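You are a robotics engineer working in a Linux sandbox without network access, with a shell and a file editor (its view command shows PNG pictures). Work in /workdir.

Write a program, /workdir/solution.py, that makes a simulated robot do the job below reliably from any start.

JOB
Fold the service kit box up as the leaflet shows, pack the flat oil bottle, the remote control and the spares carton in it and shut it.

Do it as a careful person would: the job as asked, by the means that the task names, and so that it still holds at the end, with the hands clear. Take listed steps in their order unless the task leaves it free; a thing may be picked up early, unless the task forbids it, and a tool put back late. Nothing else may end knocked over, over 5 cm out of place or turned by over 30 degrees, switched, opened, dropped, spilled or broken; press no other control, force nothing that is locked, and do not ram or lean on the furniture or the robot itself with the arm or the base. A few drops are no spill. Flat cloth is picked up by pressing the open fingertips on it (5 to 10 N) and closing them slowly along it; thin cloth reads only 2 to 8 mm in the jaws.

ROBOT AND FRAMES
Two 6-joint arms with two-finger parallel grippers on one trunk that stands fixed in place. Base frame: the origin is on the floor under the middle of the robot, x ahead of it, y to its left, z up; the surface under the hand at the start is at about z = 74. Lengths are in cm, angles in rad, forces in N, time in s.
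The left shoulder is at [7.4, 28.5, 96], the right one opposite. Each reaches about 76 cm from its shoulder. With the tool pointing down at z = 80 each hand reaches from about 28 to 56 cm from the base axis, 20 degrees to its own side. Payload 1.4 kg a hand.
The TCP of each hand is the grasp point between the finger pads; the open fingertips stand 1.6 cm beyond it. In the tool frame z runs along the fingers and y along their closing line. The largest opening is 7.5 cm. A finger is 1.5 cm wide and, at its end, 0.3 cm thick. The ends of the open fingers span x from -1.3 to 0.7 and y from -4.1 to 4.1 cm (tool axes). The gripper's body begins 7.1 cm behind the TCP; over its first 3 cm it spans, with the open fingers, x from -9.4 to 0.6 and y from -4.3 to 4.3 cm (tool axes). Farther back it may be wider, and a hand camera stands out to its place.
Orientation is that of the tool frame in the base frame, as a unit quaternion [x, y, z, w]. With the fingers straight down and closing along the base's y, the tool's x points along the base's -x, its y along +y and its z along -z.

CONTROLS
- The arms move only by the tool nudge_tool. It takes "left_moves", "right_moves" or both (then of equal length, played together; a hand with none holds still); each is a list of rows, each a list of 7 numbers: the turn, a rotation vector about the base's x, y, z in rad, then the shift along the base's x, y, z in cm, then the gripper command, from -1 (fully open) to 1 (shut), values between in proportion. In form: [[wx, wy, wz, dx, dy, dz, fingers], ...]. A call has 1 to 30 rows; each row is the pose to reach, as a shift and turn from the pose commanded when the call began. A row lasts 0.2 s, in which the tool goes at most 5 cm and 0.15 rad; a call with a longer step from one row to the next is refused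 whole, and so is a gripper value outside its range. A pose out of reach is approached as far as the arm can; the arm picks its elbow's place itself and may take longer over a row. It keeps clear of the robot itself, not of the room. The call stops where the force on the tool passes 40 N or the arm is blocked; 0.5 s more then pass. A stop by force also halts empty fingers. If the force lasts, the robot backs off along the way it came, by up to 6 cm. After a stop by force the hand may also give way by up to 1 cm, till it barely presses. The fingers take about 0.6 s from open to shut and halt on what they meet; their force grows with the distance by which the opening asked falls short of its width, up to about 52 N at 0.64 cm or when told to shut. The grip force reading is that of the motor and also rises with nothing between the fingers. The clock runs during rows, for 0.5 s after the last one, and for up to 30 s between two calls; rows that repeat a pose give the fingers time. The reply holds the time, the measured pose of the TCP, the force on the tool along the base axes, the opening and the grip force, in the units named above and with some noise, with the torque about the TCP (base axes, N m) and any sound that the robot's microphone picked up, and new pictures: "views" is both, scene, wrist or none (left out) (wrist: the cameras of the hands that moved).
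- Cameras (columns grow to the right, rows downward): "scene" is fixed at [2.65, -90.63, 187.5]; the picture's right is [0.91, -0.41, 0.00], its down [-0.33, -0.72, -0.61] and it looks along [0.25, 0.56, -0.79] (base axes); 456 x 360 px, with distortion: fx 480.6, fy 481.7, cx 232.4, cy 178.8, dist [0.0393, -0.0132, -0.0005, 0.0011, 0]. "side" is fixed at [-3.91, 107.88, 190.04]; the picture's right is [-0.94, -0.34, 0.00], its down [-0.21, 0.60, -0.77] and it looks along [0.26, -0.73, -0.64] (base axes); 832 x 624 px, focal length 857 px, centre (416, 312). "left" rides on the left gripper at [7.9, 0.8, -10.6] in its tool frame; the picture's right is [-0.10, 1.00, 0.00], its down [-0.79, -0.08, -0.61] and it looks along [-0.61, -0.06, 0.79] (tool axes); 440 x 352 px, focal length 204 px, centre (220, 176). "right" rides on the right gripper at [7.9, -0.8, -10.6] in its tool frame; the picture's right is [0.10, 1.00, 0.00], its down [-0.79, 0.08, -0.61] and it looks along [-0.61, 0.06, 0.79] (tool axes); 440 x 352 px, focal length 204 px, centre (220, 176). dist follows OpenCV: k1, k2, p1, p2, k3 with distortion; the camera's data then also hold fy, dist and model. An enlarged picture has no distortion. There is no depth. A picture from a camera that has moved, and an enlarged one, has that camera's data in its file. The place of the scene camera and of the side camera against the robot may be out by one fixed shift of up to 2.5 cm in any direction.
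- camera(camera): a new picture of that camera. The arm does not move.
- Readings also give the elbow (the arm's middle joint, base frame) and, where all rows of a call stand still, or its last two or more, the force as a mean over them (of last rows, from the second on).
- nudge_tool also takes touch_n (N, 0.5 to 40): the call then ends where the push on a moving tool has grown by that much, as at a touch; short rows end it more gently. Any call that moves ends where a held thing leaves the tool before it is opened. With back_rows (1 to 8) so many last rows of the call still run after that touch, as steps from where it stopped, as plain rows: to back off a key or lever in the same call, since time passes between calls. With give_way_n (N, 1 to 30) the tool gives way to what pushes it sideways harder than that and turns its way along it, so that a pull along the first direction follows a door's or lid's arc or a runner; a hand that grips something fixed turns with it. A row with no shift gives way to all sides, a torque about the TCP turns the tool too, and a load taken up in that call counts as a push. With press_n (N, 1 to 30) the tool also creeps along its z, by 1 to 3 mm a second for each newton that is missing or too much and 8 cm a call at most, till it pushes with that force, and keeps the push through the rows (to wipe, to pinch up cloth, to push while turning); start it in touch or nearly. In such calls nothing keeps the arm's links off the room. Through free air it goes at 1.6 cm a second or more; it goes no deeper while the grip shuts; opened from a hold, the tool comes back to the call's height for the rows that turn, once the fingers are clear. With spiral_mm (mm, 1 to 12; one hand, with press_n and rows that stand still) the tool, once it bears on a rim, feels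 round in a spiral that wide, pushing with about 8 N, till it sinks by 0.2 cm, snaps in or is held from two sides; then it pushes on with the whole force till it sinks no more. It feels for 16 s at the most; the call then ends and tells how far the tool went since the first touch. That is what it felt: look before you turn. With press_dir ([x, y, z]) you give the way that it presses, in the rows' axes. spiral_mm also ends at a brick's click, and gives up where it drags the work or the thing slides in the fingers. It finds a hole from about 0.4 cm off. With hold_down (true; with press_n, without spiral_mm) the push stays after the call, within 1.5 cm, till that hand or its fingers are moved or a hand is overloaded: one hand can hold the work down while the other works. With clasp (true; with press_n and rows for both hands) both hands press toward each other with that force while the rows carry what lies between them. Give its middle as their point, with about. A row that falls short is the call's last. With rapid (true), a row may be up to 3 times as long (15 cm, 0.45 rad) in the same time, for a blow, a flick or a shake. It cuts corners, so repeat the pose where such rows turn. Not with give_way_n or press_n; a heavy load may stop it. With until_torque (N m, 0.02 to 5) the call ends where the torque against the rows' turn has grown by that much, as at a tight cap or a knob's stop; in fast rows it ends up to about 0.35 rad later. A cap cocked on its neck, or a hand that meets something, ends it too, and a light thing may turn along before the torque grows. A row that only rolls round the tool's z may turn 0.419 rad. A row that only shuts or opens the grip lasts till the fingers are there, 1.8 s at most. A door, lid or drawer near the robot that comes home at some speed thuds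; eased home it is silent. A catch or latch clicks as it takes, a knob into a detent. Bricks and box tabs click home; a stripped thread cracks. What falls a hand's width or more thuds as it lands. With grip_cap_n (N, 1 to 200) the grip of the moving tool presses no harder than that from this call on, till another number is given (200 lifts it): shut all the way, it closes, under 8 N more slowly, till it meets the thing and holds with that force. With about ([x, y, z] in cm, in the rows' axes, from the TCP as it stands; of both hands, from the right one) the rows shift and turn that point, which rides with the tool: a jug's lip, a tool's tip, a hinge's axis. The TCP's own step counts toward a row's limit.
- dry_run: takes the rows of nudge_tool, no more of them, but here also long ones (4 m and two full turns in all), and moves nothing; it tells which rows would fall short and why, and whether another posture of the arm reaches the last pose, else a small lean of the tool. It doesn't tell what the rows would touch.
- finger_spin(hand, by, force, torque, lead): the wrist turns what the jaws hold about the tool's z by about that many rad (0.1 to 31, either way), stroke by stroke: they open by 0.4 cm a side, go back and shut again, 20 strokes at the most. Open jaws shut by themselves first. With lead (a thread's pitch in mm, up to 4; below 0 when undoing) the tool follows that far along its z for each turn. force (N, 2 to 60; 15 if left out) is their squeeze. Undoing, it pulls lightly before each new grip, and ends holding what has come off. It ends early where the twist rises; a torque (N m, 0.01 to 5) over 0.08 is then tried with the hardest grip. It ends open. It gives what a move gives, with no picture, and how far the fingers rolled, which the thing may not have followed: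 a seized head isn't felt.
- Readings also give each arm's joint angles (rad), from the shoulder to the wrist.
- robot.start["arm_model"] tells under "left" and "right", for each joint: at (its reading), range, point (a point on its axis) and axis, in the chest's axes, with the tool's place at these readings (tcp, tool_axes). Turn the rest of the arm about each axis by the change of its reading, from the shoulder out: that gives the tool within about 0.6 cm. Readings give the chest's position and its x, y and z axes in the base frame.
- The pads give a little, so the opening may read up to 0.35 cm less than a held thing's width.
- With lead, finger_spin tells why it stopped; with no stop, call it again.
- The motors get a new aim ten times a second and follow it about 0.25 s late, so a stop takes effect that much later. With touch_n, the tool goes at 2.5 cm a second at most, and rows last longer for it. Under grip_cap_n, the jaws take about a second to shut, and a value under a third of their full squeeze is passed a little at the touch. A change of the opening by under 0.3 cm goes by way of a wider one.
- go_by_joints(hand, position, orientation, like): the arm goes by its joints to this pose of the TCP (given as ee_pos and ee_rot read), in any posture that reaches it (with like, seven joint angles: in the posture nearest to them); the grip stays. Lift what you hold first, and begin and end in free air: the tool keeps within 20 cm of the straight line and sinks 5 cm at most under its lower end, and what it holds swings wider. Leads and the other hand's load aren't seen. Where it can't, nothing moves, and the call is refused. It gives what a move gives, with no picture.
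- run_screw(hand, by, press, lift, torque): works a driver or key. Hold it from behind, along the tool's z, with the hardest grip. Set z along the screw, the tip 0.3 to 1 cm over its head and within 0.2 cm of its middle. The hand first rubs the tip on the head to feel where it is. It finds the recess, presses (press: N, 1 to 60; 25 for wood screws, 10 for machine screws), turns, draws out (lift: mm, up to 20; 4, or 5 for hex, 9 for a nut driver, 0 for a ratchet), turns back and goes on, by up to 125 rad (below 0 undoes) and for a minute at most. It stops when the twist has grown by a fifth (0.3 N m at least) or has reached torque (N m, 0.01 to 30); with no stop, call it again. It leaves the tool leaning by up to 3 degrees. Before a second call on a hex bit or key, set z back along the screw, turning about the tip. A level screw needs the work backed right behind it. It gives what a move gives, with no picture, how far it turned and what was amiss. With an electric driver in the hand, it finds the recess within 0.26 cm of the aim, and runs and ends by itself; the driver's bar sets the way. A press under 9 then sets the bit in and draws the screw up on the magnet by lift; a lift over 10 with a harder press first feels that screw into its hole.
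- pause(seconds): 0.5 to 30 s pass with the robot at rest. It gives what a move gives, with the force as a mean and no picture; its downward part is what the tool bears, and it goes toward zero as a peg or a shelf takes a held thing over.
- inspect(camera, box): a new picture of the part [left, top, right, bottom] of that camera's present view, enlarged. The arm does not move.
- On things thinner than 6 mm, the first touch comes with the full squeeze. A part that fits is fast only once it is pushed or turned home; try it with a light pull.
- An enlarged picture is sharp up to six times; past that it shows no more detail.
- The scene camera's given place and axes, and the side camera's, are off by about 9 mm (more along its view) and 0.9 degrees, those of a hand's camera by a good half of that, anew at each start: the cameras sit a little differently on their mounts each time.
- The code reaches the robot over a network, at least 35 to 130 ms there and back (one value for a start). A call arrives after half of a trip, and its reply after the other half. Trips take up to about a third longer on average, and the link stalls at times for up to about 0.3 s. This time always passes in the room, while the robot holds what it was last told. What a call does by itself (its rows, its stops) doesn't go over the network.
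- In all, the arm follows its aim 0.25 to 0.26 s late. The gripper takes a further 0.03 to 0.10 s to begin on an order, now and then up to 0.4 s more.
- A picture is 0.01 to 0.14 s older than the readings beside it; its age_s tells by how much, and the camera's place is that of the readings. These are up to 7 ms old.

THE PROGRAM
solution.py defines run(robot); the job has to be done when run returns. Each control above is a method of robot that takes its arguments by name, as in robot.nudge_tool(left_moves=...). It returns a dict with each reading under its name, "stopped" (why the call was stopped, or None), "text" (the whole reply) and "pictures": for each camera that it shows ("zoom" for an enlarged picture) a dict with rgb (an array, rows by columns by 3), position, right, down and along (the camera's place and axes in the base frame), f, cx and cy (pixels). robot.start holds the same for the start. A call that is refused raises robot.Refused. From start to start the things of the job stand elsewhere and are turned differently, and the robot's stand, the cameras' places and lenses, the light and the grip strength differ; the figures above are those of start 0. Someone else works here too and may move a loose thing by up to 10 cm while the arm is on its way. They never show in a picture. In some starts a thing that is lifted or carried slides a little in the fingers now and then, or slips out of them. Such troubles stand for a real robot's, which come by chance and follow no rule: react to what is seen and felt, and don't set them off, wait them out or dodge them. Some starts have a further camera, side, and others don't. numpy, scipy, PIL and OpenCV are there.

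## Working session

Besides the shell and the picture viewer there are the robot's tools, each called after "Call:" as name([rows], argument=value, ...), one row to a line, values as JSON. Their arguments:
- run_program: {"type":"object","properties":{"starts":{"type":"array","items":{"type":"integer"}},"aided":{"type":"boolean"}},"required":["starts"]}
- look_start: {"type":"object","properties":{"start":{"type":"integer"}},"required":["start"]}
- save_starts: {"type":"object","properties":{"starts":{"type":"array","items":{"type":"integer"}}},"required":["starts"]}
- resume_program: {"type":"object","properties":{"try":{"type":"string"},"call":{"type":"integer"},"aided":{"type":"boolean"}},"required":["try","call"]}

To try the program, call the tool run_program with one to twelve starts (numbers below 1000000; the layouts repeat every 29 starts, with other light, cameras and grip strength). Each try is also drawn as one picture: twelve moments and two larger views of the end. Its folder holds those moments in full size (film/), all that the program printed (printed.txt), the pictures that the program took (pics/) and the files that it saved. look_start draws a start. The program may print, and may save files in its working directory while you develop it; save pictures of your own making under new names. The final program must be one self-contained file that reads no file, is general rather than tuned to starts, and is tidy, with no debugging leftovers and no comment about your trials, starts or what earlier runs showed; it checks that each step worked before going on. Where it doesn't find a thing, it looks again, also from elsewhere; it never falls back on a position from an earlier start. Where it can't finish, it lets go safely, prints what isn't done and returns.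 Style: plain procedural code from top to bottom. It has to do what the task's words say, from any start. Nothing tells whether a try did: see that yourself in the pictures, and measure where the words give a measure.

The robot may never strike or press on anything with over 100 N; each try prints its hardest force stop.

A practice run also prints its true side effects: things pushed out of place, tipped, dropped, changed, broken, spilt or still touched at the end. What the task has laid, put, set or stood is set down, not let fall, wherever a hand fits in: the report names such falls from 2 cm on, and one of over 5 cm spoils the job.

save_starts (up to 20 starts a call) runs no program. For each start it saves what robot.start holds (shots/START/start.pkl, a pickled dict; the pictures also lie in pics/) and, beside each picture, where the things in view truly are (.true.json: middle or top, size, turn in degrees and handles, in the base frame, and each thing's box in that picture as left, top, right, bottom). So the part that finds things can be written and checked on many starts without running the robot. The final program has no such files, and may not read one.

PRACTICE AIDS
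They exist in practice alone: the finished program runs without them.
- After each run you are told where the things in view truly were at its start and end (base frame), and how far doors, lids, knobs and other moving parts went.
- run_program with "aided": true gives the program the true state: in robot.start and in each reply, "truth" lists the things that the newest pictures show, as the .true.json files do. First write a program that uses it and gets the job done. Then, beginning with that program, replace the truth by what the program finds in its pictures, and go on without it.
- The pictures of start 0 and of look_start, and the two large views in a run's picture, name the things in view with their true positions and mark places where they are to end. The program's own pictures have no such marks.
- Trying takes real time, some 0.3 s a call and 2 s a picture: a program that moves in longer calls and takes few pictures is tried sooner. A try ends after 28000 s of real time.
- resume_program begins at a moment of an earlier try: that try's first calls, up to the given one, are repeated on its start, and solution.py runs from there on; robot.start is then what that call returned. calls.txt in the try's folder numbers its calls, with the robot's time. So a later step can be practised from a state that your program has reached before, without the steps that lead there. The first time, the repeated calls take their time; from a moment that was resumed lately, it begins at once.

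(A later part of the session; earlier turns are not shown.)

```bash
cd /workdir && cat dev/p4_fold.py dev/d0.py dev/build.py dev/e22.py dev/e21.py dev/mock.py
```

```text
# ---------------------------------------------------------------- folding

LENGTH = {'side': 4.82, 'wing': 4.05, 'flap': 3.92, 'ear': 5.98, 'rear': 5.53, 'inner': 4.64, 'front': 10.1}
# Force (N) at the free edge under which a crease gives way.
YIELD = {'side': 4.7, 'wing': 5.2, 'flap': 7, 'front': 3}


def crease(name):
    """A point of a panel's crease, its axis, the way the unfolded panel lies from it, and the inner normal there."""
    parent, point, axis, _ = PANELS[name]
    R, t = panel_frames(S['est'])[parent]
    return t + R @ vec(*point, 0), R @ axis, R @ cross(Z, axis), R[:, 2]


def askew(axis, out, tilt, lean, finger):
    """Fingers down across a crease: tilted over it, leaning along it, the given finger on the outside."""
    return turn(axis, tilt) @ turn(out, lean) @ tool_axes(-Z, finger * out)


def pinch_up(name, places, press=19):
    """One fingertip stands just inside the crease while the other takes the panel's edge up."""
    at, axis, out, up = crease(name)
    span = LENGTH[name.strip('+-')] + 0.45
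    along = box_dir(*np.abs(PANELS[name][2]))

    def pose(place, lean, finger, tilt, w, force=0):
        return aim(at + place * along - 0.45 * out + CARD / 2 * up, askew(axis, out, tilt * DEG, lean, finger),
                   w, -finger, -force * Z)

    hand, option = choose(lambda hand, *o: [pose(*o, -4, span + 0.7, press), pose(*o, 27, span, press)],
                          (places, np.arange(-0.4, 0.41, 0.1), (1, -1)),
                          lambda place, lean, finger: 0.01 * abs(place - np.mean(places)) + 0.9 * lean ** 2)
    say('pinch', name, hand, option)
    travel(OTHER[hand], rest(OTHER[hand]))
    start = pose(*option, -4, span + 0.7)
    travel(hand, above(hand, start, 7))
    move(**{hand: above(hand, start, 0.7)}, grip_cap_n=15)
    settle(hand)
    move(step=0.4, still=2, **{hand: [start, {'f': -press * Z, 'e': 0.6 * start['e']}]}); trace(hand)
    move(still=4, **{hand: {**pose(*option, -4, span, press), 'w': span - 1.4, 'e': 0.6 * start['e']}}); trace(hand)
    move(**{hand: {**pose(*option, 27, span, press), 'w': span - 1.4}}, views=V); trace(hand)
    move(still=2, **{hand: {'w': span + 0.9}})
    move(step=1.5, **{hand: [{'f': np.zeros(3)}, above(hand, pose(*option, 15, span + 0.9), 7)]}, grip_cap_n=200, views=V); trace(hand)


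def take_hold(hand, hold):
    travel(hand, above(hand, hold, 7))
    move(**{hand: above(hand, hold, 0.5)})
    move(still=2, **{hand: hold})


def let_go(hand):
    move(**{hand: [{'f': np.zeros(3)}, above(hand, S['goal'][hand], 7)]})


def push_over(name, places, spots, angle, wait):
    """The other hand holds the card while a finger takes a raised panel over to the angle."""
    at, axis, out, up = crease(name)
    length, need = LENGTH[name.strip('+-')], YIELD[name.strip('+-')]
    along = box_dir(*np.abs(PANELS[name][2]))
    edge = on_panel('inner', 0, -18.3)[0] - at if name == 'front' else turn(axis, S['est'][name][0]) @ out
    begin = np.arctan2(edge @ up, edge @ out) / DEG
    lap = min(length * np.sin(begin * DEG), 1.4)

    def pose(place, tilt, lean, finger, a, off=0.0):
        ray, normal = turn(axis, a * DEG) @ out, turn(axis, a * DEG) @ up
        if a < 90:
            tip = length * ray - CARD / 2 * normal - np.interp(a, (45, 80), (lap, 1.4)) * up + off * out
            f = need * np.clip((a - begin) / max(begin + 5, 14), 0, 1) * normal - np.interp(a, (30, 60, 90), (7.5, 3.5, 0)) * ray
        else:
            tip, f = (length - 1.4) * ray - (CARD / 2 + off) * normal, 1.2 * need * normal
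        return aim(at + place * along + tip, askew(axis, out, tilt, lean, finger), 6.5, finger, f * (off == 0))

    hand, option, hold = choose_pair(lambda hand, *o: [pose(*o, begin, 0.8), pose(*o, 35), pose(*o, 90), pose(*o, angle)],
                                     (places, (-0.06, -0.13, -0.2), np.arange(-0.6, 0.61, 0.15), (1, -1)),
                                     lambda place, tilt, lean, finger: 0.015 * abs(place - np.mean(places)) + 0.5 * lean ** 2 + 0.3 * tilt,
                                     spots, 22, {name: 90}, {name: angle})
    say('push', name, hand, option, 'hold', box_frame()[1].T @ (hold['p'] - on_box(0, 0)), hold['R'][:, 2])
    travel(hand, rest(hand))
    take_hold(OTHER[hand], hold); trace(OTHER[hand])
    start = pose(*option, begin, 0.7)
    travel(hand, above(hand, start, 7))
    move(**{hand: above(hand, start, 0.6)})
    settle(hand)
    low = 0.0
    if begin < 15:
        move(step=0.4, still=2, **{hand: {**start, 'f': -2.5 * Z}}); trace(hand)
        low = miss(hand)[2]
    raised = lambda goal: {**goal, 'p': goal['p'] + low * Z}
    first = raised(pose(*option, begin))
    move(step=0.35, **{hand: [raised(start), {**first, 'f': -2 * out}, {'f': -5 * out}]}, views=V); trace(hand)
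    move(step=0.5, **{hand: [raised(pose(*option, a)) for a in (begin + 6, begin + 14, begin + 24)]}, views=V); trace(hand)
    push(hand, [pose(*option, a) for a in np.r_[np.linspace(begin + 38, angle, int((angle - begin) / 20)), angle]], views=V)
    call('pause', seconds=wait); trace(OTHER[hand])
    back = np.linspace(angle, 0.55 * angle, 4)
    move(step=1, **{hand: [pose(*option, a, 0.1) for a in back[1:]] + [above(hand, pose(*option, back[-1] - 10, 1), 6)]}, views=V)
    trace(hand)
    let_go(OTHER[hand])
    return hand


def on_panel(name, x, y, angle=None):
    """A point of the flat blank, and the card's inner normal there, with that panel at an angle."""
    R, t = panel_frames(S['est'] if angle is None else {**S['est'], name: vec(angle * DEG)})[name]
    return t + R @ vec(x, y, 0), R[:, 2]


def turn_ear(name, angle, wait):
    """The shut fingers go round the corner and take the ear in with them."""
    sx, sy = (1 if '+' in name else -1), (1 if 'rear' in name else -1)
    begin = S['est'][name][0] / DEG

    def pose(hand, lean, roll, a, off=0.0, force=0.0):
        p, normal = on_panel(name, sx * 12.3, sy * 11.9, a)
        return aim(p - (0.8 + off) * normal, natural(hand, on_box(sx * 10, sy * 9), lean, roll), f=force * normal)

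    hand, option, hold = choose_pair(lambda hand, *o: [pose(hand, *o, begin, 1), pose(hand, *o, 60), pose(hand, *o, angle)],
                                     ((0, 0.15, 0.3, 0.45), np.arange(-1.6, 1.7, 0.4)), lambda lean, roll: 0.5 * lean ** 2,
                                     base_spots(-sx * vec(-3, 0, 3, 6), -sy * vec(-2, 0, 2, 4), 0, 0), 16)
    say('ear', name, hand, option, 'hold', box_frame()[1].T @ (hold['p'] - on_box(0, 0)), hold['R'][:, 2])
    travel(hand, rest(hand))
    take_hold(OTHER[hand], hold)
    start = pose(hand, *option, begin, 1)
    travel(hand, above(hand, start, 6))
    move(**{hand: start})
    push(hand, [pose(hand, *option, a, 0, 1.5) for a in np.r_[np.linspace(begin + 20, angle, 7), angle]], most=6, views=V)
    call('pause', seconds=wait)
    move(step=1, **{hand: [pose(hand, *option, a, 0.1) for a in (angle - 25, 90, 65)] + [above(hand, pose(hand, *option, 65), 6)]}, views=V)
    trace(hand)
    let_go(OTHER[hand])


def roll_front():
    """One finger raises the front wall and takes the inner wall over the ears; then both squeeze it home."""
    axis, out = box_dir(-1, 0), box_dir(0, -1)
    bent = [S['est'][name][0] / DEG for name in ('front', 'top', 'inner')]

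    def pose(place, lean, finger, angles, back, lap, tilt, w, f, off=0.0):
        est = {**S['est'], **{n: vec(a * DEG) for n, a in zip(('front', 'top', 'inner'), angles)}}
        R, t = panel_frames(est)['inner']
        tip = t + R @ vec(place, back - 18.3, -CARD / 2) - lap * Z + off * out
        return aim(tip, askew(axis, out, tilt * DEG, lean, finger), w, -finger, box_dir(0, *f))

    def way(hand, *o):
        return [pose(*o, bent, 1.5, 0, -30, 5, (0, 0), 2),
                pose(*o, (70, bent[1] + 4, bent[2] + 4), 1.5, 0, -22, 5.5, (2, 0)), pose(*o, (88, bent[1] + 9, bent[2] + 9), 1.5, 0, -15, 5.5, (4, -1)),
                pose(*o, (90, 35, 20), 1.4, 0, -15, 5.5, (6, -4)), pose(*o, (90, 55, 25), 1.3, 0, -15, 5.5, (4, -6.5)),
                pose(*o, (90, 75, 30), 1.3, 0, -15, 5.2, (3, -8)), pose(*o, (90, 85, 45), 1.3, 0, -8, 4, (4, -7)),
                pose(*o, (90, 90, 65), 1.5, 0, -3, 2.3, (5, -5)), pose(*o, (90, 90, 90), 1.8, 0, 0, 1, (5, -3))]

    hand, option, hold = choose_pair(lambda *o: way(*o)[::2], ((-1.5, 0, 1.5), np.arange(-0.45, 0.46, 0.15), (1, -1)),
                                     lambda place, lean, finger: 0.01 * abs(place) + 0.5 * lean ** 2,
                                     base_spots((-3, 0, 3), (1, 3, 5, 7), 0, 0), 22)
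    say('roll', hand, option, 'hold', box_frame()[1].T @ (hold['p'] - on_box(0, 0)), hold['R'][:, 2])
    goals = way(hand, *option)
    travel(hand, rest(hand))
    take_hold(OTHER[hand], hold); trace(OTHER[hand])
    travel(hand, above(hand, goals[0], 4))
    move(**{hand: goals[0]}, views=V); trace(hand)
    push(hand, goals[1:], views=V)
    move(still=4, **{hand: {'w': 0}}, views=V); trace(hand)
    peek()
    move(still=2, **{hand: [{'w': 3, 'f': np.zeros(3)}]}, views=V); trace(hand)
    move(**{hand: above(hand, S['goal'][hand], 8)}, views=V); trace(hand)
    let_go(OTHER[hand])

# ======== development harness
import pickle, time, traceback, base64
LOG = []
_call = call
def call(name, **args):
    r = _call(name, **args)
    S['n'] = S.get('n', 0) + 1
    rec = {k: v for k, v in r.items() if k not in ('pictures', 'text')}
    rec['pics'] = {c: {a: b for a, b in p.items() if a != 'rgb'} for c, p in (r.get('pictures') or {}).items()}
    for c, p in (r.get('pictures') or {}).items():
        cv2.imwrite('c%03d_%s.png' % (S['n'], c), p['rgb'][:, :, ::-1])
    LOG.append((S['n'], name, args, rec, pickle.dumps({k: v for k, v in S.items() if k not in ('robot', 'reply') and not k.startswith('_')})))
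    if r.get('stopped'): say('STOP', r['stopped'][:110])
    snd = [l for l in r['text'].split('\n') if l and name == 'nudge_tool' and not l.startswith(('left_', 'right_', 'chest', 'time_s')) and 'joints allow' not in l and 'stops so far' not in l and not r.get('stopped')]
    if snd: say('NOTE', snd)
    return r
def say(*a):
    with open('out.txt', 'a') as f: f.write('[%d] ' % S.get('n', 0) + ' '.join(str(np.round(x, 2)) if isinstance(x, (np.ndarray, float)) else str(x) for x in a) + '\n')
NAMES = {'left side': 'side-', 'right side': 'side+', 'left front ear': 'ear-', 'right front ear': 'ear+', 'left back ear': 'rear-', 'right back ear': 'rear+', 'front wall': 'front', 'wall top': 'top', 'inner wall': 'inner', 'back wall': 'back', 'lid': 'lid', 'lid flap': 'flap', 'left lid wing': 'wing-', 'right lid wing': 'wing+'}
def things(r):
    out = {}
    for x in r.get('truth') or []:
        n = x['name'].replace('service kit ', '').replace('box ', '')
        out[NAMES.get(n, n)] = x
    return out
def true_box(T):
    b = T['box']; a = np.radians(b['yaw']); num = []
    for n in ('front', 'back'):
        if n in T: num.append((vec(*T[n]['pivot']) - b['centre']) * (1 if n == 'back' else -1))
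    for n in ('side+', 'side-'):
        if n in T: num.append(turn(Z, np.pi / 2) @ (vec(*T[n]['pivot']) - b['centre']) * (1 if n == 'side+' else -1))
    if num:
        d = np.sum(num, 0); a2 = np.arctan2(-d[0], d[1]); a += np.clip((a2 - a + np.pi) % (2 * np.pi) - np.pi, -.009, .009)
    return vec(*b['centre'][:2], a)
def hinges(r):
    T = things(r)
    b = ' box %s %s t%s' % (T['box']['centre'], T['box']['yaw'], T['box']['tilt']) if 'box' in T else ''
    if b == S.get('_b'): b = ''
    elif b: S['_b'] = b
    return ' '.join('%s=%.0f' % (n, T[n]['now']) for n in CREASES if n in T and abs(T[n]['now']) > 0.5) + b
def show(h, tag=''):
    r = S['reply']; o, A = box_frame()
    f = lambda v, k=1: ','.join('%.*f' % (k, x) for x in v)
    say(tag, h[0].upper(), 'goal', f(A.T @ (S['goal'][h]['p'] - o)), 'miss', f(A.T @ miss(h), 2), 'F', f(A.T @ vec(*r.get(h + '_mean force', r[h + '_ft_force']))), 'w', r[h + '_grip_width'], hinges(r))
def zoom(cam='side', P=None, rad=16):
    p = S['cams'][cam]; P = on_box(0, 0, 3) if P is None else P
    L = (P - p['position']) @ picture_axes(p); u, v = p['f'] * L[:2] / L[2] + [p['cx'], p['cy']]; s = p['f'] * rad / L[2]
    H, W = (624, 832) if cam == 'side' else (360, 456)
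    return call('inspect', camera=cam, box=[int(max(0, u - s * 1.3)), int(max(0, v - s)), int(min(W, u + s * 1.3)), int(min(H, v + s))])
def peek(tag='', cam='side', P=None, rad=16):
    r = zoom(cam, P, rad); say(tag, 'peek', hinges(r)); return things(r)
def run(robot):
    np.set_printoptions(suppress=True, linewidth=200)
    try:
        if RESUME:
            S.update(pickle.loads(base64.b64decode(RESUME))); S['robot'] = robot; S['reply'] = robot.start
            for g in S['goal'].values(): g.setdefault('e', 0.0)
        else:
            pickle.dump({k: v for k, v in robot.start.items()}, open('start.pkl', 'wb'))
            S['cams'] = {c: {a: b for a, b in p.items() if a != 'rgb'} for c, p in robot.start['pictures'].items()}
        main(robot)
    except Exception:
        say(traceback.format_exc())
    finally:
        pickle.dump(LOG, open('log.pkl', 'wb'))
def tips(h, tag=''):
    r = S['reply']; o, A = box_frame(); p, R = hand_pose(h); w = r[h + '_grip_width']
    f = lambda v, k=1: ','.join('%.*f' % (k, x) for x in v)
    t = sorted([A.T @ (p + s * w / 2 * R[:, 1] - o) for s in (1, -1)], key=lambda v: v[0] if abs((A.T @ R[:, 1])[0]) > abs((A.T @ R[:, 1])[1]) else v[1])
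    z = A.T @ R[:, 2]
    say(tag, h[0].upper(), f(t[0], 2), '|', f(t[1], 2), 'tilt', f(np.degrees(np.arctan2(z[:2], -z[2])), 0), 'w', w, 'ff', r[h + '_finger_force'],
        'F', f(A.T @ vec(*r.get(h + '_mean force', r[h + '_ft_force']))), 'M', f(A.T @ vec(*r[h + '_ft_torque']), 2), hinges(r))
def best(h, p, z, y):
    return max((tool_axes(z, s * y) for s in (1, -1)), key=lambda R: room(h, dict(p=p, R=R)))
def sync(r=None):
    T = things(r or S['reply'])
    if 'box' in T:
        b = true_box(T); S['est']['box'] = S['gauge'] + b
    for n in CREASES:
        if n in T: S['est'][n] = vec(np.radians(T[n]['now']))
def deg(n): return float(np.degrees(S['est'][n][0]))
V = 'wrist'
def trace(h, tag=''):
    r = S['reply']; o, A = box_frame(); g = S['goal'][h]; R = hand_pose(h)[1]
    f = lambda v, k=1: ','.join('%.*f' % (k, x) for x in v)
    z = A.T @ R[:, 2]; want = g['p'] + g['e'] * g['R'][:, 1]
    say(tag, h[0].upper(), f(A.T @ (want - o)), 'miss', f(A.T @ (fingertip(h) - want), 2), 'tilt', f(np.degrees(np.arctan2(z[:2], -z[2])), 0), 'w', r[h + '_grip_width'], '%.0fN' % r[h + '_finger_force'],
        'f', f(A.T @ g['f']), 'F', f(A.T @ vec(*r.get(h + '_mean force', r[h + '_ft_force']))), hinges(r))
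def begin(robot):
    start_estimates(robot.start); start_arms(robot)
    tb = true_box(things(robot.start)); S['est']['box'] = tb.copy()
    for h in HANDS: pass
    say('agree', survey()); S['gauge'] = S['est']['box'] - tb; say('gauge', S['gauge'], S['est']['table'])
def base_spots(xs, ys, x0, y0, k=0.01):
    return [(k * np.hypot(x - x0, y - y0), on_box(x, y, CARD)) for x in xs for y in ys]
"""build.py exp.py [run_dir call]  -> solution.py"""
import sys,glob,pickle,base64
src=''.join(open(f).read() for f in sorted(glob.glob('/workdir/dev/p[0-9]_*.py')))+open('/workdir/dev/d0.py').read()
res='None'
if len(sys.argv)>2:
    L=pickle.load(open(sys.argv[2]+'/log.pkl','rb')); n=int(sys.argv[3])
    res=repr(base64.b64encode([l for l in L if l[0]==n][0][4]).decode())
src+='\nRESUME = '+res+'\n'+open(sys.argv[1]).read()
compile(src,'solution.py','exec')
open('/workdir/solution.py','w').write(src)
def main(robot):
    sync(call('camera',camera='side'))
    push_over('front', (-2,0,2), base_spots((-3,0,3),(-1,1,3,5),0,0), 98, 1); sync()
    say({n: round(deg(n)) for n in CREASES})
    roll_front()
    travel('left', rest('left')); peek()
def main(robot):
    sync(call('camera',camera='side'))
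    travel('right', rest('right'))
    cam = S['cams']['side']; p = vec(38, 22, 92); v = unit(p - cam['position'])
    down = unit(-Z + v * v[2]); side = cross(down, v)
    for k, (y, w) in enumerate(((v, 0), (side, 0), (side, 7.5))):
        R = max((tool_axes(down, s * y) for s in (1, -1)), key=lambda R: room('left', dict(p=p, R=R)))
        say('room', room('left', dict(p=p, R=R)))
        travel('left', aim(p, R, w)); move(left={}, still=3)
        zoom('side', p - 7 * down, 10.5); say(hand_pose('left'))
    travel('left', rest('left'))
    pinch_up('inner', (-2, 0, 2)); sync()
    roll_front()
    travel('left', rest('left')); peek()
"""kinematic mock: python3 dev/mock.py start  (uses solution.py)"""
import sys,pickle,json,glob,os,time
sys.path.insert(0,'/workdir/dev')
from lay import layout
def load(path='/workdir/solution.py'):
    G={}; exec(compile(open(path).read(),path,'exec'),G); return G
class Mock:
    def __init__(s,G,n):
        s.G=G; s.start=pickle.load(open('/workdir/shots/%d/start.pkl'%n,'rb')); s.start['truth']=list(layout(n).values()); s.r=dict(s.start); s.t=0; s.calls=0
    def nudge_tool(s,**k):
        G=s.G; np=G['np']; S=G['S']; r=dict(s.r); r['stopped']=None; r['text']=''; r['truth']=[]; r['pictures']={}
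        for h in G['HANDS']:
            if h+'_moves' in k:
                q=S['want'][h].copy()
                if h=='left': q=(q-[0,0,0,0,np.pi,0])*[-1,1,1,1,-1,-1]
                r[h+'_joint angles']=[q[0],q[1],0,*q[2:]]; r[h+'_grip_width']=round(S['goal'][h]['w'],2); n=len(k[h+'_moves'])
        s.t+=0.2*n+0.7; s.calls+=1; s.r=r; return r
    def pause(s,seconds): s.t+=seconds; return s.r
    def inspect(s,**k): return s.r
    def camera(s,**k): return s.r
if __name__=='__main__':
    os.chdir('/workdir/tmp'); open('out.txt','w').close()
    G=load(); G['survey']=lambda: None; G['trace']=lambda *a: None
    m=Mock(G,int(sys.argv[1]))
    if len(sys.argv)>2:
        L=pickle.load(open('/workdir/'+sys.argv[2]+'/log.pkl','rb')); m.r=[l for l in L if l[0]==int(sys.argv[3])][0][3]; m.r['text']=''; m.r['pictures']={}; m.start=m.r
    t=time.time(); G['run'](m); print(open('out.txt').read(), 'cpu %.1f'%(time.time()-t),'sim %.0f'%m.t,'calls',m.calls)
```

```bash
cd /workdir && cat runs/031*/out.txt && ls runs/031*/ runs/031*/pics | head -80 && cat dev/mont.py dev/lay.py && python3 dev/lay.py
```

```text
[211] push front right (0, -0.2, np.float64(1.1102230246251565e-16), -1) hold [-3.   5.   0.3] [-0.13 -0.21 -0.97]
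[215]  L -3.0,5.0,0.3 miss 0.13,0.07,-0.14 tilt -5,-14 w 0.0 42N f 0.0,0.0,-22.0 F -1.5,0.2,25.5 top=1 side+=80 ear+=95 rear+=80 side-=79 ear-=78 rear-=76 box [41.6, -8.1, 74.1] -10.0 t0
[220]  R 0.0,-18.9,0.0 miss 0.01,-0.03,-0.11 tilt 0,11 w 6.46 0N f 0.0,0.0,-2.5 F 0.3,-0.3,4.3 top=1 inner=4 side+=80 ear+=95 rear+=80 side-=79 ear-=78 rear-=76
[221]  R -0.0,-18.2,-0.1 miss -0.10,0.03,0.03 tilt -0,12 w 6.5 2N f -0.0,5.0,0.0 F -1.9,-4.7,-0.1 inner=4 side+=80 ear+=95 rear+=80 side-=79 ear-=78 rear-=76
[222]  R 0.0,-17.3,4.0 miss -0.13,0.59,0.18 tilt -0,13 w 6.52 3N f -0.0,8.1,-0.6 F -0.7,-5.4,0.3 front=15 top=13 inner=17 side+=80 ear+=95 rear+=80 side-=79 ear-=78 rear-=76
[223]  R -0.0,-16.0,6.2 miss -0.13,0.85,0.15 tilt -0,13 w 6.5 2N f 0.0,6.7,-1.7 F -0.8,-4.5,-0.6 front=30 top=13 inner=18 side+=80 ear+=95 rear+=80 side-=79 ear-=78 rear-=76
[224]  R -0.0,-13.4,8.0 miss -0.09,0.57,0.07 tilt -0,13 w 6.48 0N f 0.2,3.4,-1.8 F -2.1,-2.3,-0.2 front=50 top=10 inner=15 side+=80 ear+=95 rear+=80 side-=79 ear-=78 rear-=76
[225]  R -0.0,-10.3,8.7 miss 0.03,-0.39,-0.12 tilt 0,11 w 6.48 1N f 0.3,1.6,-1.0 F -3.1,-3.6,1.1 front=66 top=9 inner=13 side+=80 ear+=95 rear+=80 side-=79 ear-=83 rear-=76
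[226]  R -0.0,-7.1,8.8 miss -0.01,0.20,0.05 tilt 0,12 w 6.48 1N f 0.3,2.3,-0.6 F -1.7,-2.7,-0.6 front=91 top=7 inner=12 side+=80 ear+=95 rear+=80 side-=79 ear-=92 rear-=76
[227]  R -0.0,-7.1,8.8 miss -0.01,0.20,0.05 tilt 0,12 w 6.48 1N f 0.3,2.1,-0.7 F -1.2,-2.7,0.4 front=91 top=7 inner=12 side+=80 ear+=95 rear+=80 side-=79 ear-=92 rear-=76
[228]  L -3.0,5.0,0.3 miss 0.11,0.02,-0.11 tilt -5,-14 w 0.0 42N f 0.0,0.0,-22.0 F -1.1,0.7,25.6 front=91 top=7 inner=12 side+=80 ear+=95 rear+=80 side-=79 ear-=93 rear-=76
[229]  R -0.0,-16.5,12.7 miss 0.08,-0.05,0.08 tilt 0,11 w 6.48 0N f 0.0,0.0,0.0 F 0.3,-0.1,-0.9 front=48 top=1 inner=6 side+=80 ear+=95 rear+=80 side-=79 ear-=78 rear-=76
[230] {'front': 48, 'top': 1, 'inner': 6, 'back': 0, 'lid': 0, 'flap': 0, 'side+': 80, 'ear+': 95, 'rear+': 80, 'wing+': 0, 'side-': 79, 'ear-': 78, 'rear-': 76, 'wing-': 0}
[230] roll right (0, np.float64(-1.1102230246251565e-16), -1) hold [-3.   5.   0.3] [ 0.18 -0.17 -0.97]
[234]  L -3.0,5.0,0.3 miss 0.02,-0.03,-0.10 tilt 12,-9 w 0.0 41N f 0.0,0.0,-22.0 F 0.6,0.2,25.7 front=48 top=1 side+=80 ear+=95 rear+=80 side-=79 ear-=78 rear-=76
[236]  R -0.0,-15.7,6.8 miss 0.08,-0.12,0.01 tilt 0,30 w 4.96 0N f 0.0,0.0,0.0 F -0.6,0.0,0.7 front=48 top=1 inner=6 side+=80 ear+=95 rear+=80 side-=79 ear-=78 rear-=76
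[237]  R 0.0,-10.4,8.5 miss 0.11,0.38,0.41 tilt 0,23 w 5.52 0N f 0.0,2.0,0.0 F -1.0,-0.6,-1.9 front=78 top=3 inner=7 side+=80 ear+=95 rear+=80 side-=79 ear-=86 rear-=76
[238]  R 0.0,-7.1,8.6 miss 0.16,0.53,0.17 tilt 0,17 w 5.52 0N f -0.0,3.7,-1.7 F -1.6,-2.5,1.7 front=93 top=10 inner=13 side+=80 ear+=105 rear+=80 side-=79 ear-=104 rear-=76
[239]  R 0.0,-5.2,7.5 miss 0.11,0.66,-0.06 tilt 0,16 w 5.52 0N f -0.1,5.1,-4.6 F -1.7,-3.6,3.3 front=95 top=32 inner=19 side+=79 ear+=122 rear+=80 side-=78 ear-=118 rear-=76
[240]  R 0.0,-4.3,6.1 miss 0.23,0.44,0.11 tilt 1,16 w 5.54 0N f -0.1,2.0,-6.3 F 0.5,-1.0,6.6 front=94 top=51 inner=19 side+=78 ear+=119 rear+=80 side-=78 ear-=114 rear-=76
[241]  R -0.0,-4.2,4.4 miss 0.32,0.40,1.27 tilt 1,16 w 5.28 1N f -0.2,0.4,-7.7 F -0.2,-2.4,12.9 front=94 top=54 inner=25 side+=80 ear+=117 rear+=80 side-=80 ear-=115 rear-=76
[242]  R 0.0,-4.8,3.0 miss 0.30,0.69,2.09 tilt -0,11 w 4.12 6N f -0.3,2.1,-9.8 F -2.6,-4.9,19.6 front=93 top=48 inner=42 side+=82 ear+=117 rear+=80 side-=82 ear-=114 rear-=76
[243]  R 0.0,-6.0,2.2 miss 0.37,0.63,2.93 tilt -0,6 w 2.56 14N f -0.3,3.7,-13.1 F -2.2,-8.1,26.3 front=93 top=45 inner=48 side+=83 ear+=117 rear+=79 side-=83 ear-=116 rear-=76 box [41.7, -8.0, 74.1] -9.0 t0
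[244] STOP stopped in row 2 (right hand): the force on the tool passed its limit at 40 N (the readings are from after the
[244] Traceback (most recent call last):
  File "solution.py", line 937, in run
    main(robot)
    ~~~~^^^^^^^
  File "solution.py", line 978, in main
    roll_front()
    ~~~~~~~~~~^^
  File "solution.py", line 870, in roll_front
    push(hand, goals[1:], views=V)
    ~~~~^^^^^^^^^^^^^^^^^^^^^^^^^^
  File "solution.py", line 701, in push
    raise Trouble('the %s hand was stopped while pushing' % hand)
<run_path>.Trouble: the right hand was stopped while pushing

runs/031_start7/:
c211_side.png
c221_right.png
c222_right.png
c223_right.png
c224_right.png
c225_right.png
c226_right.png
c227_right.png
c229_right.png
c236_right.png
c237_right.png
c238_right.png
c239_right.png
c240_right.png
c241_right.png
c242_right.png
c243_right.png
c244_right.png
calls.txt
film
film.png
log.pkl
out.txt
pics
printed.txt
solution.py

runs/031_start7/pics:
257_side.json
257_side.png
267_right.json
267_right.png
268_right.json
268_right.png
270_right.json
270_right.png
271_right.json
271_right.png
272_right.json
272_right.png
273_right.json
273_right.png
274_right.json
274_right.png
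276_right.json
276_right.png
284_right.json
284_right.png
285_right.json
285_right.png
286_right.json
286_right.png
287_right.json
287_right.png
288_right.json
288_right.png
289_right.json
289_right.png
290_right.json
290_right.png
291_right.json
291_right.png
292_right.json
292_right.png
import sys,cv2,numpy as np,glob,os
def mont(fs,out='tmp/a.png',cols=3,w=520,gamma=0.75):
    ims=[]
    for f in fs:
        i=cv2.imread(f) if isinstance(f,str) else f
        i=cv2.resize(i,(w,int(w*0.78)),interpolation=cv2.INTER_AREA if i.shape[1]>w else cv2.INTER_CUBIC)
        i=np.clip((i/255.)**gamma*255,0,255).astype('u1')
        if isinstance(f,str): cv2.putText(i,os.path.basename(f)[:-4],(4,16),0,0.5,(0,255,255),1)
        ims.append(i)
    while len(ims)%cols: ims.append(ims[0]*0)
    cv2.imwrite(out,np.vstack([np.hstack(ims[i:i+cols]) for i in range(0,len(ims),cols)]))
if __name__=='__main__':
    mont(sys.argv[3:],cols=int(sys.argv[1]),w=int(sys.argv[2]))
import json,glob,numpy as np
def layout(s):
    T={}
    for f in glob.glob('/workdir/shots/%d/pics/*.true.json'%s):
        for t in json.load(open(f))['things']: T[t['name']]=t
    return T
if __name__=='__main__':
  for s in range(29):
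    T=layout(s); b=T['service kit box']
    print(s,b['centre'][:2],b['yaw'],'|',*['%s %s %d'%(n[:6],T[n]['centre'][:2],T[n]['yaw']) for n in ('flat oil bottle','remote control','spares carton') if n in T], 'side' if glob.glob('/workdir/shots/%d/pics/*side.png'%s) else '')
0 [48.9, -0.1] -176.0 | flat o [38.3, -40.5] 87 remote [55.2, -41.3] 37 spares [33.4, 19.7] 76 side
1 [47.8, 7.6] 152.0 | flat o [37.1, -31.6] -77 remote [54.3, -29.3] 152 spares [39.7, 40.6] -98 side
2 [40.8, -7.7] -23.0 | flat o [50.7, -31.5] -105 remote [65.4, -14.6] 118 spares [32.8, 39.2] -15 side
3 [46.6, -1.6] 11.0 | flat o [39.4, -27.7] 108 remote [56.3, -26.2] -169 spares [48.0, 41.8] 125 side
4 [46.8, 1.0] -4.0 | flat o [44.3, -25.2] 159 remote [76.1, -19.7] -80 spares [48.8, 39.9] -19 side
5 [44.8, -10.8] -5.0 | flat o [35.2, -37.0] 23 remote [65.1, -43.8] -157 spares [34.3, 33.0] 34 side
6 [48.4, -14.9] -3.0 | flat o [48.4, -36.0] 0 remote [58.5, -37.7] -82 spares [30.1, 27.9] -66 side
7 [41.3, -7.9] -10.0 | flat o [42.3, -39.9] 101 remote [30.0, -34.9] -107 spares [30.3, 27.5] -177 side
8 [46.2, -12.2] 16.0 | flat o [32.3, -36.2] -27 remote [57.0, -36.5] 95 spares [37.7, 32.2] -124 side
9 [41.1, -7.5] -7.0 | flat o [39.0, -33.7] -113 remote [55.6, -32.0] 30 spares [44.3, 31.9] 162 side
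10 [45.5, -19.4] -30.0 | flat o [43.0, -46.3] 85 remote [64.0, -44.0] 3 spares [52.6, 27.1] -137 side
11 [33.7, -17.7] -24.0 | flat o [41.4, -55.2] 158 remote [54.9, -40.0] 40 spares [40.1, 21.8] -42 side
12 [39.0, -18.0] -34.0 | flat o [25.2, -40.1] 148 remote [58.5, -38.9] -55 spares [56.5, 19.2] 0 side
13 [41.3, -12.5] 5.0 | flat o [47.3, -35.9] -123 remote [70.9, -25.4] 51 spares [64.3, 30.0] -40 side
14 [47.6, -1.7] -3.0 | flat o [28.5, -24.2] 167 remote [38.6, -27.3] 150 spares [34.5, 36.1] 168 side
15 [47.0, -3.3] 10.0 | flat o [45.6, -27.3] 63 remote [63.9, -25.0] -162 spares [72.3, 28.3] -117 side
16 [49.7, -14.3] 5.0 | flat o [41.7, -41.0] 180 remote [53.2, -39.0] 79 spares [49.3, 28.2] -173 side
17 [45.3, -8.2] -7.0 | flat o [37.4, -34.8] -87 remote [60.0, -34.1] 91 spares [36.9, 25.2] -63 side
18 [47.5, -9.7] 22.0 | flat o [41.0, -34.3] -98 remote [65.9, -32.5] 118 spares [60.0, 38.2] -22 side
19 [38.1, 8.0] 169.0 | flat o [37.4, -36.7] -6 remote [53.7, -28.5] -50 spares [51.4, 33.3] -1 side
20 [43.0, -7.5] 20.0 | flat o [37.0, -33.1] 134 remote [64.7, -29.6] -19 spares [41.6, 41.1] -154 side
21 [51.2, -11.6] 32.0 | flat o [44.4, -39.0] -172 remote [69.2, -38.4] -81 spares [49.0, 27.9] 100 side
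22 [41.1, 8.3] -173.0 | flat o [66.3, -25.1] -105 remote [48.2, -31.6] 36 spares [39.1, 35.6] 65 side
23 [38.4, -16.5] -4.0 | flat o [30.4, -47.3] 116 remote [46.7, -41.6] -79 spares [46.7, 23.0] -159 side
24 [46.2, -6.3] -14.0 | flat o [50.8, -44.7] -162 remote [49.3, -32.3] -111 spares [52.9, 37.3] 112 side
25 [50.3, -16.5] 1.0 | flat o [38.0, -40.3] -55 remote [58.1, -43.2] -102 spares [52.1, 20.9] -111 side
26 [52.7, 5.4] 33.0 | flat o [48.0, -24.1] 152 remote [60.8, -22.4] 107 spares [71.5, 45.0] 120 side
27 [37.8, -1.9] 20.0 | flat o [40.1, -39.2] -120 remote [61.6, -24.4] 15 spares [56.7, 36.7] -85 side
28 [44.3, -2.1] -14.0 | flat o [41.6, -30.6] 89 remote [33.3, -23.2] 75 spares [41.1, 36.1] 19 side
```

View /workdir/start0/pics/000_side.png

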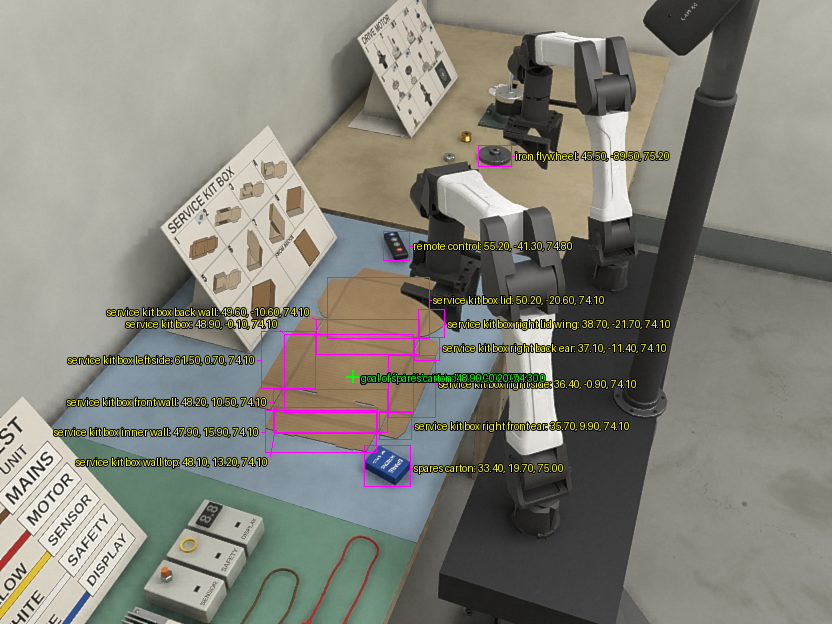

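```bash
cd /workdir && python3 dev/mont.py 3 520 runs/031*/c2{36,37,38,39,40,41,42,43,44}_right.png
```

```text
(no output)
```

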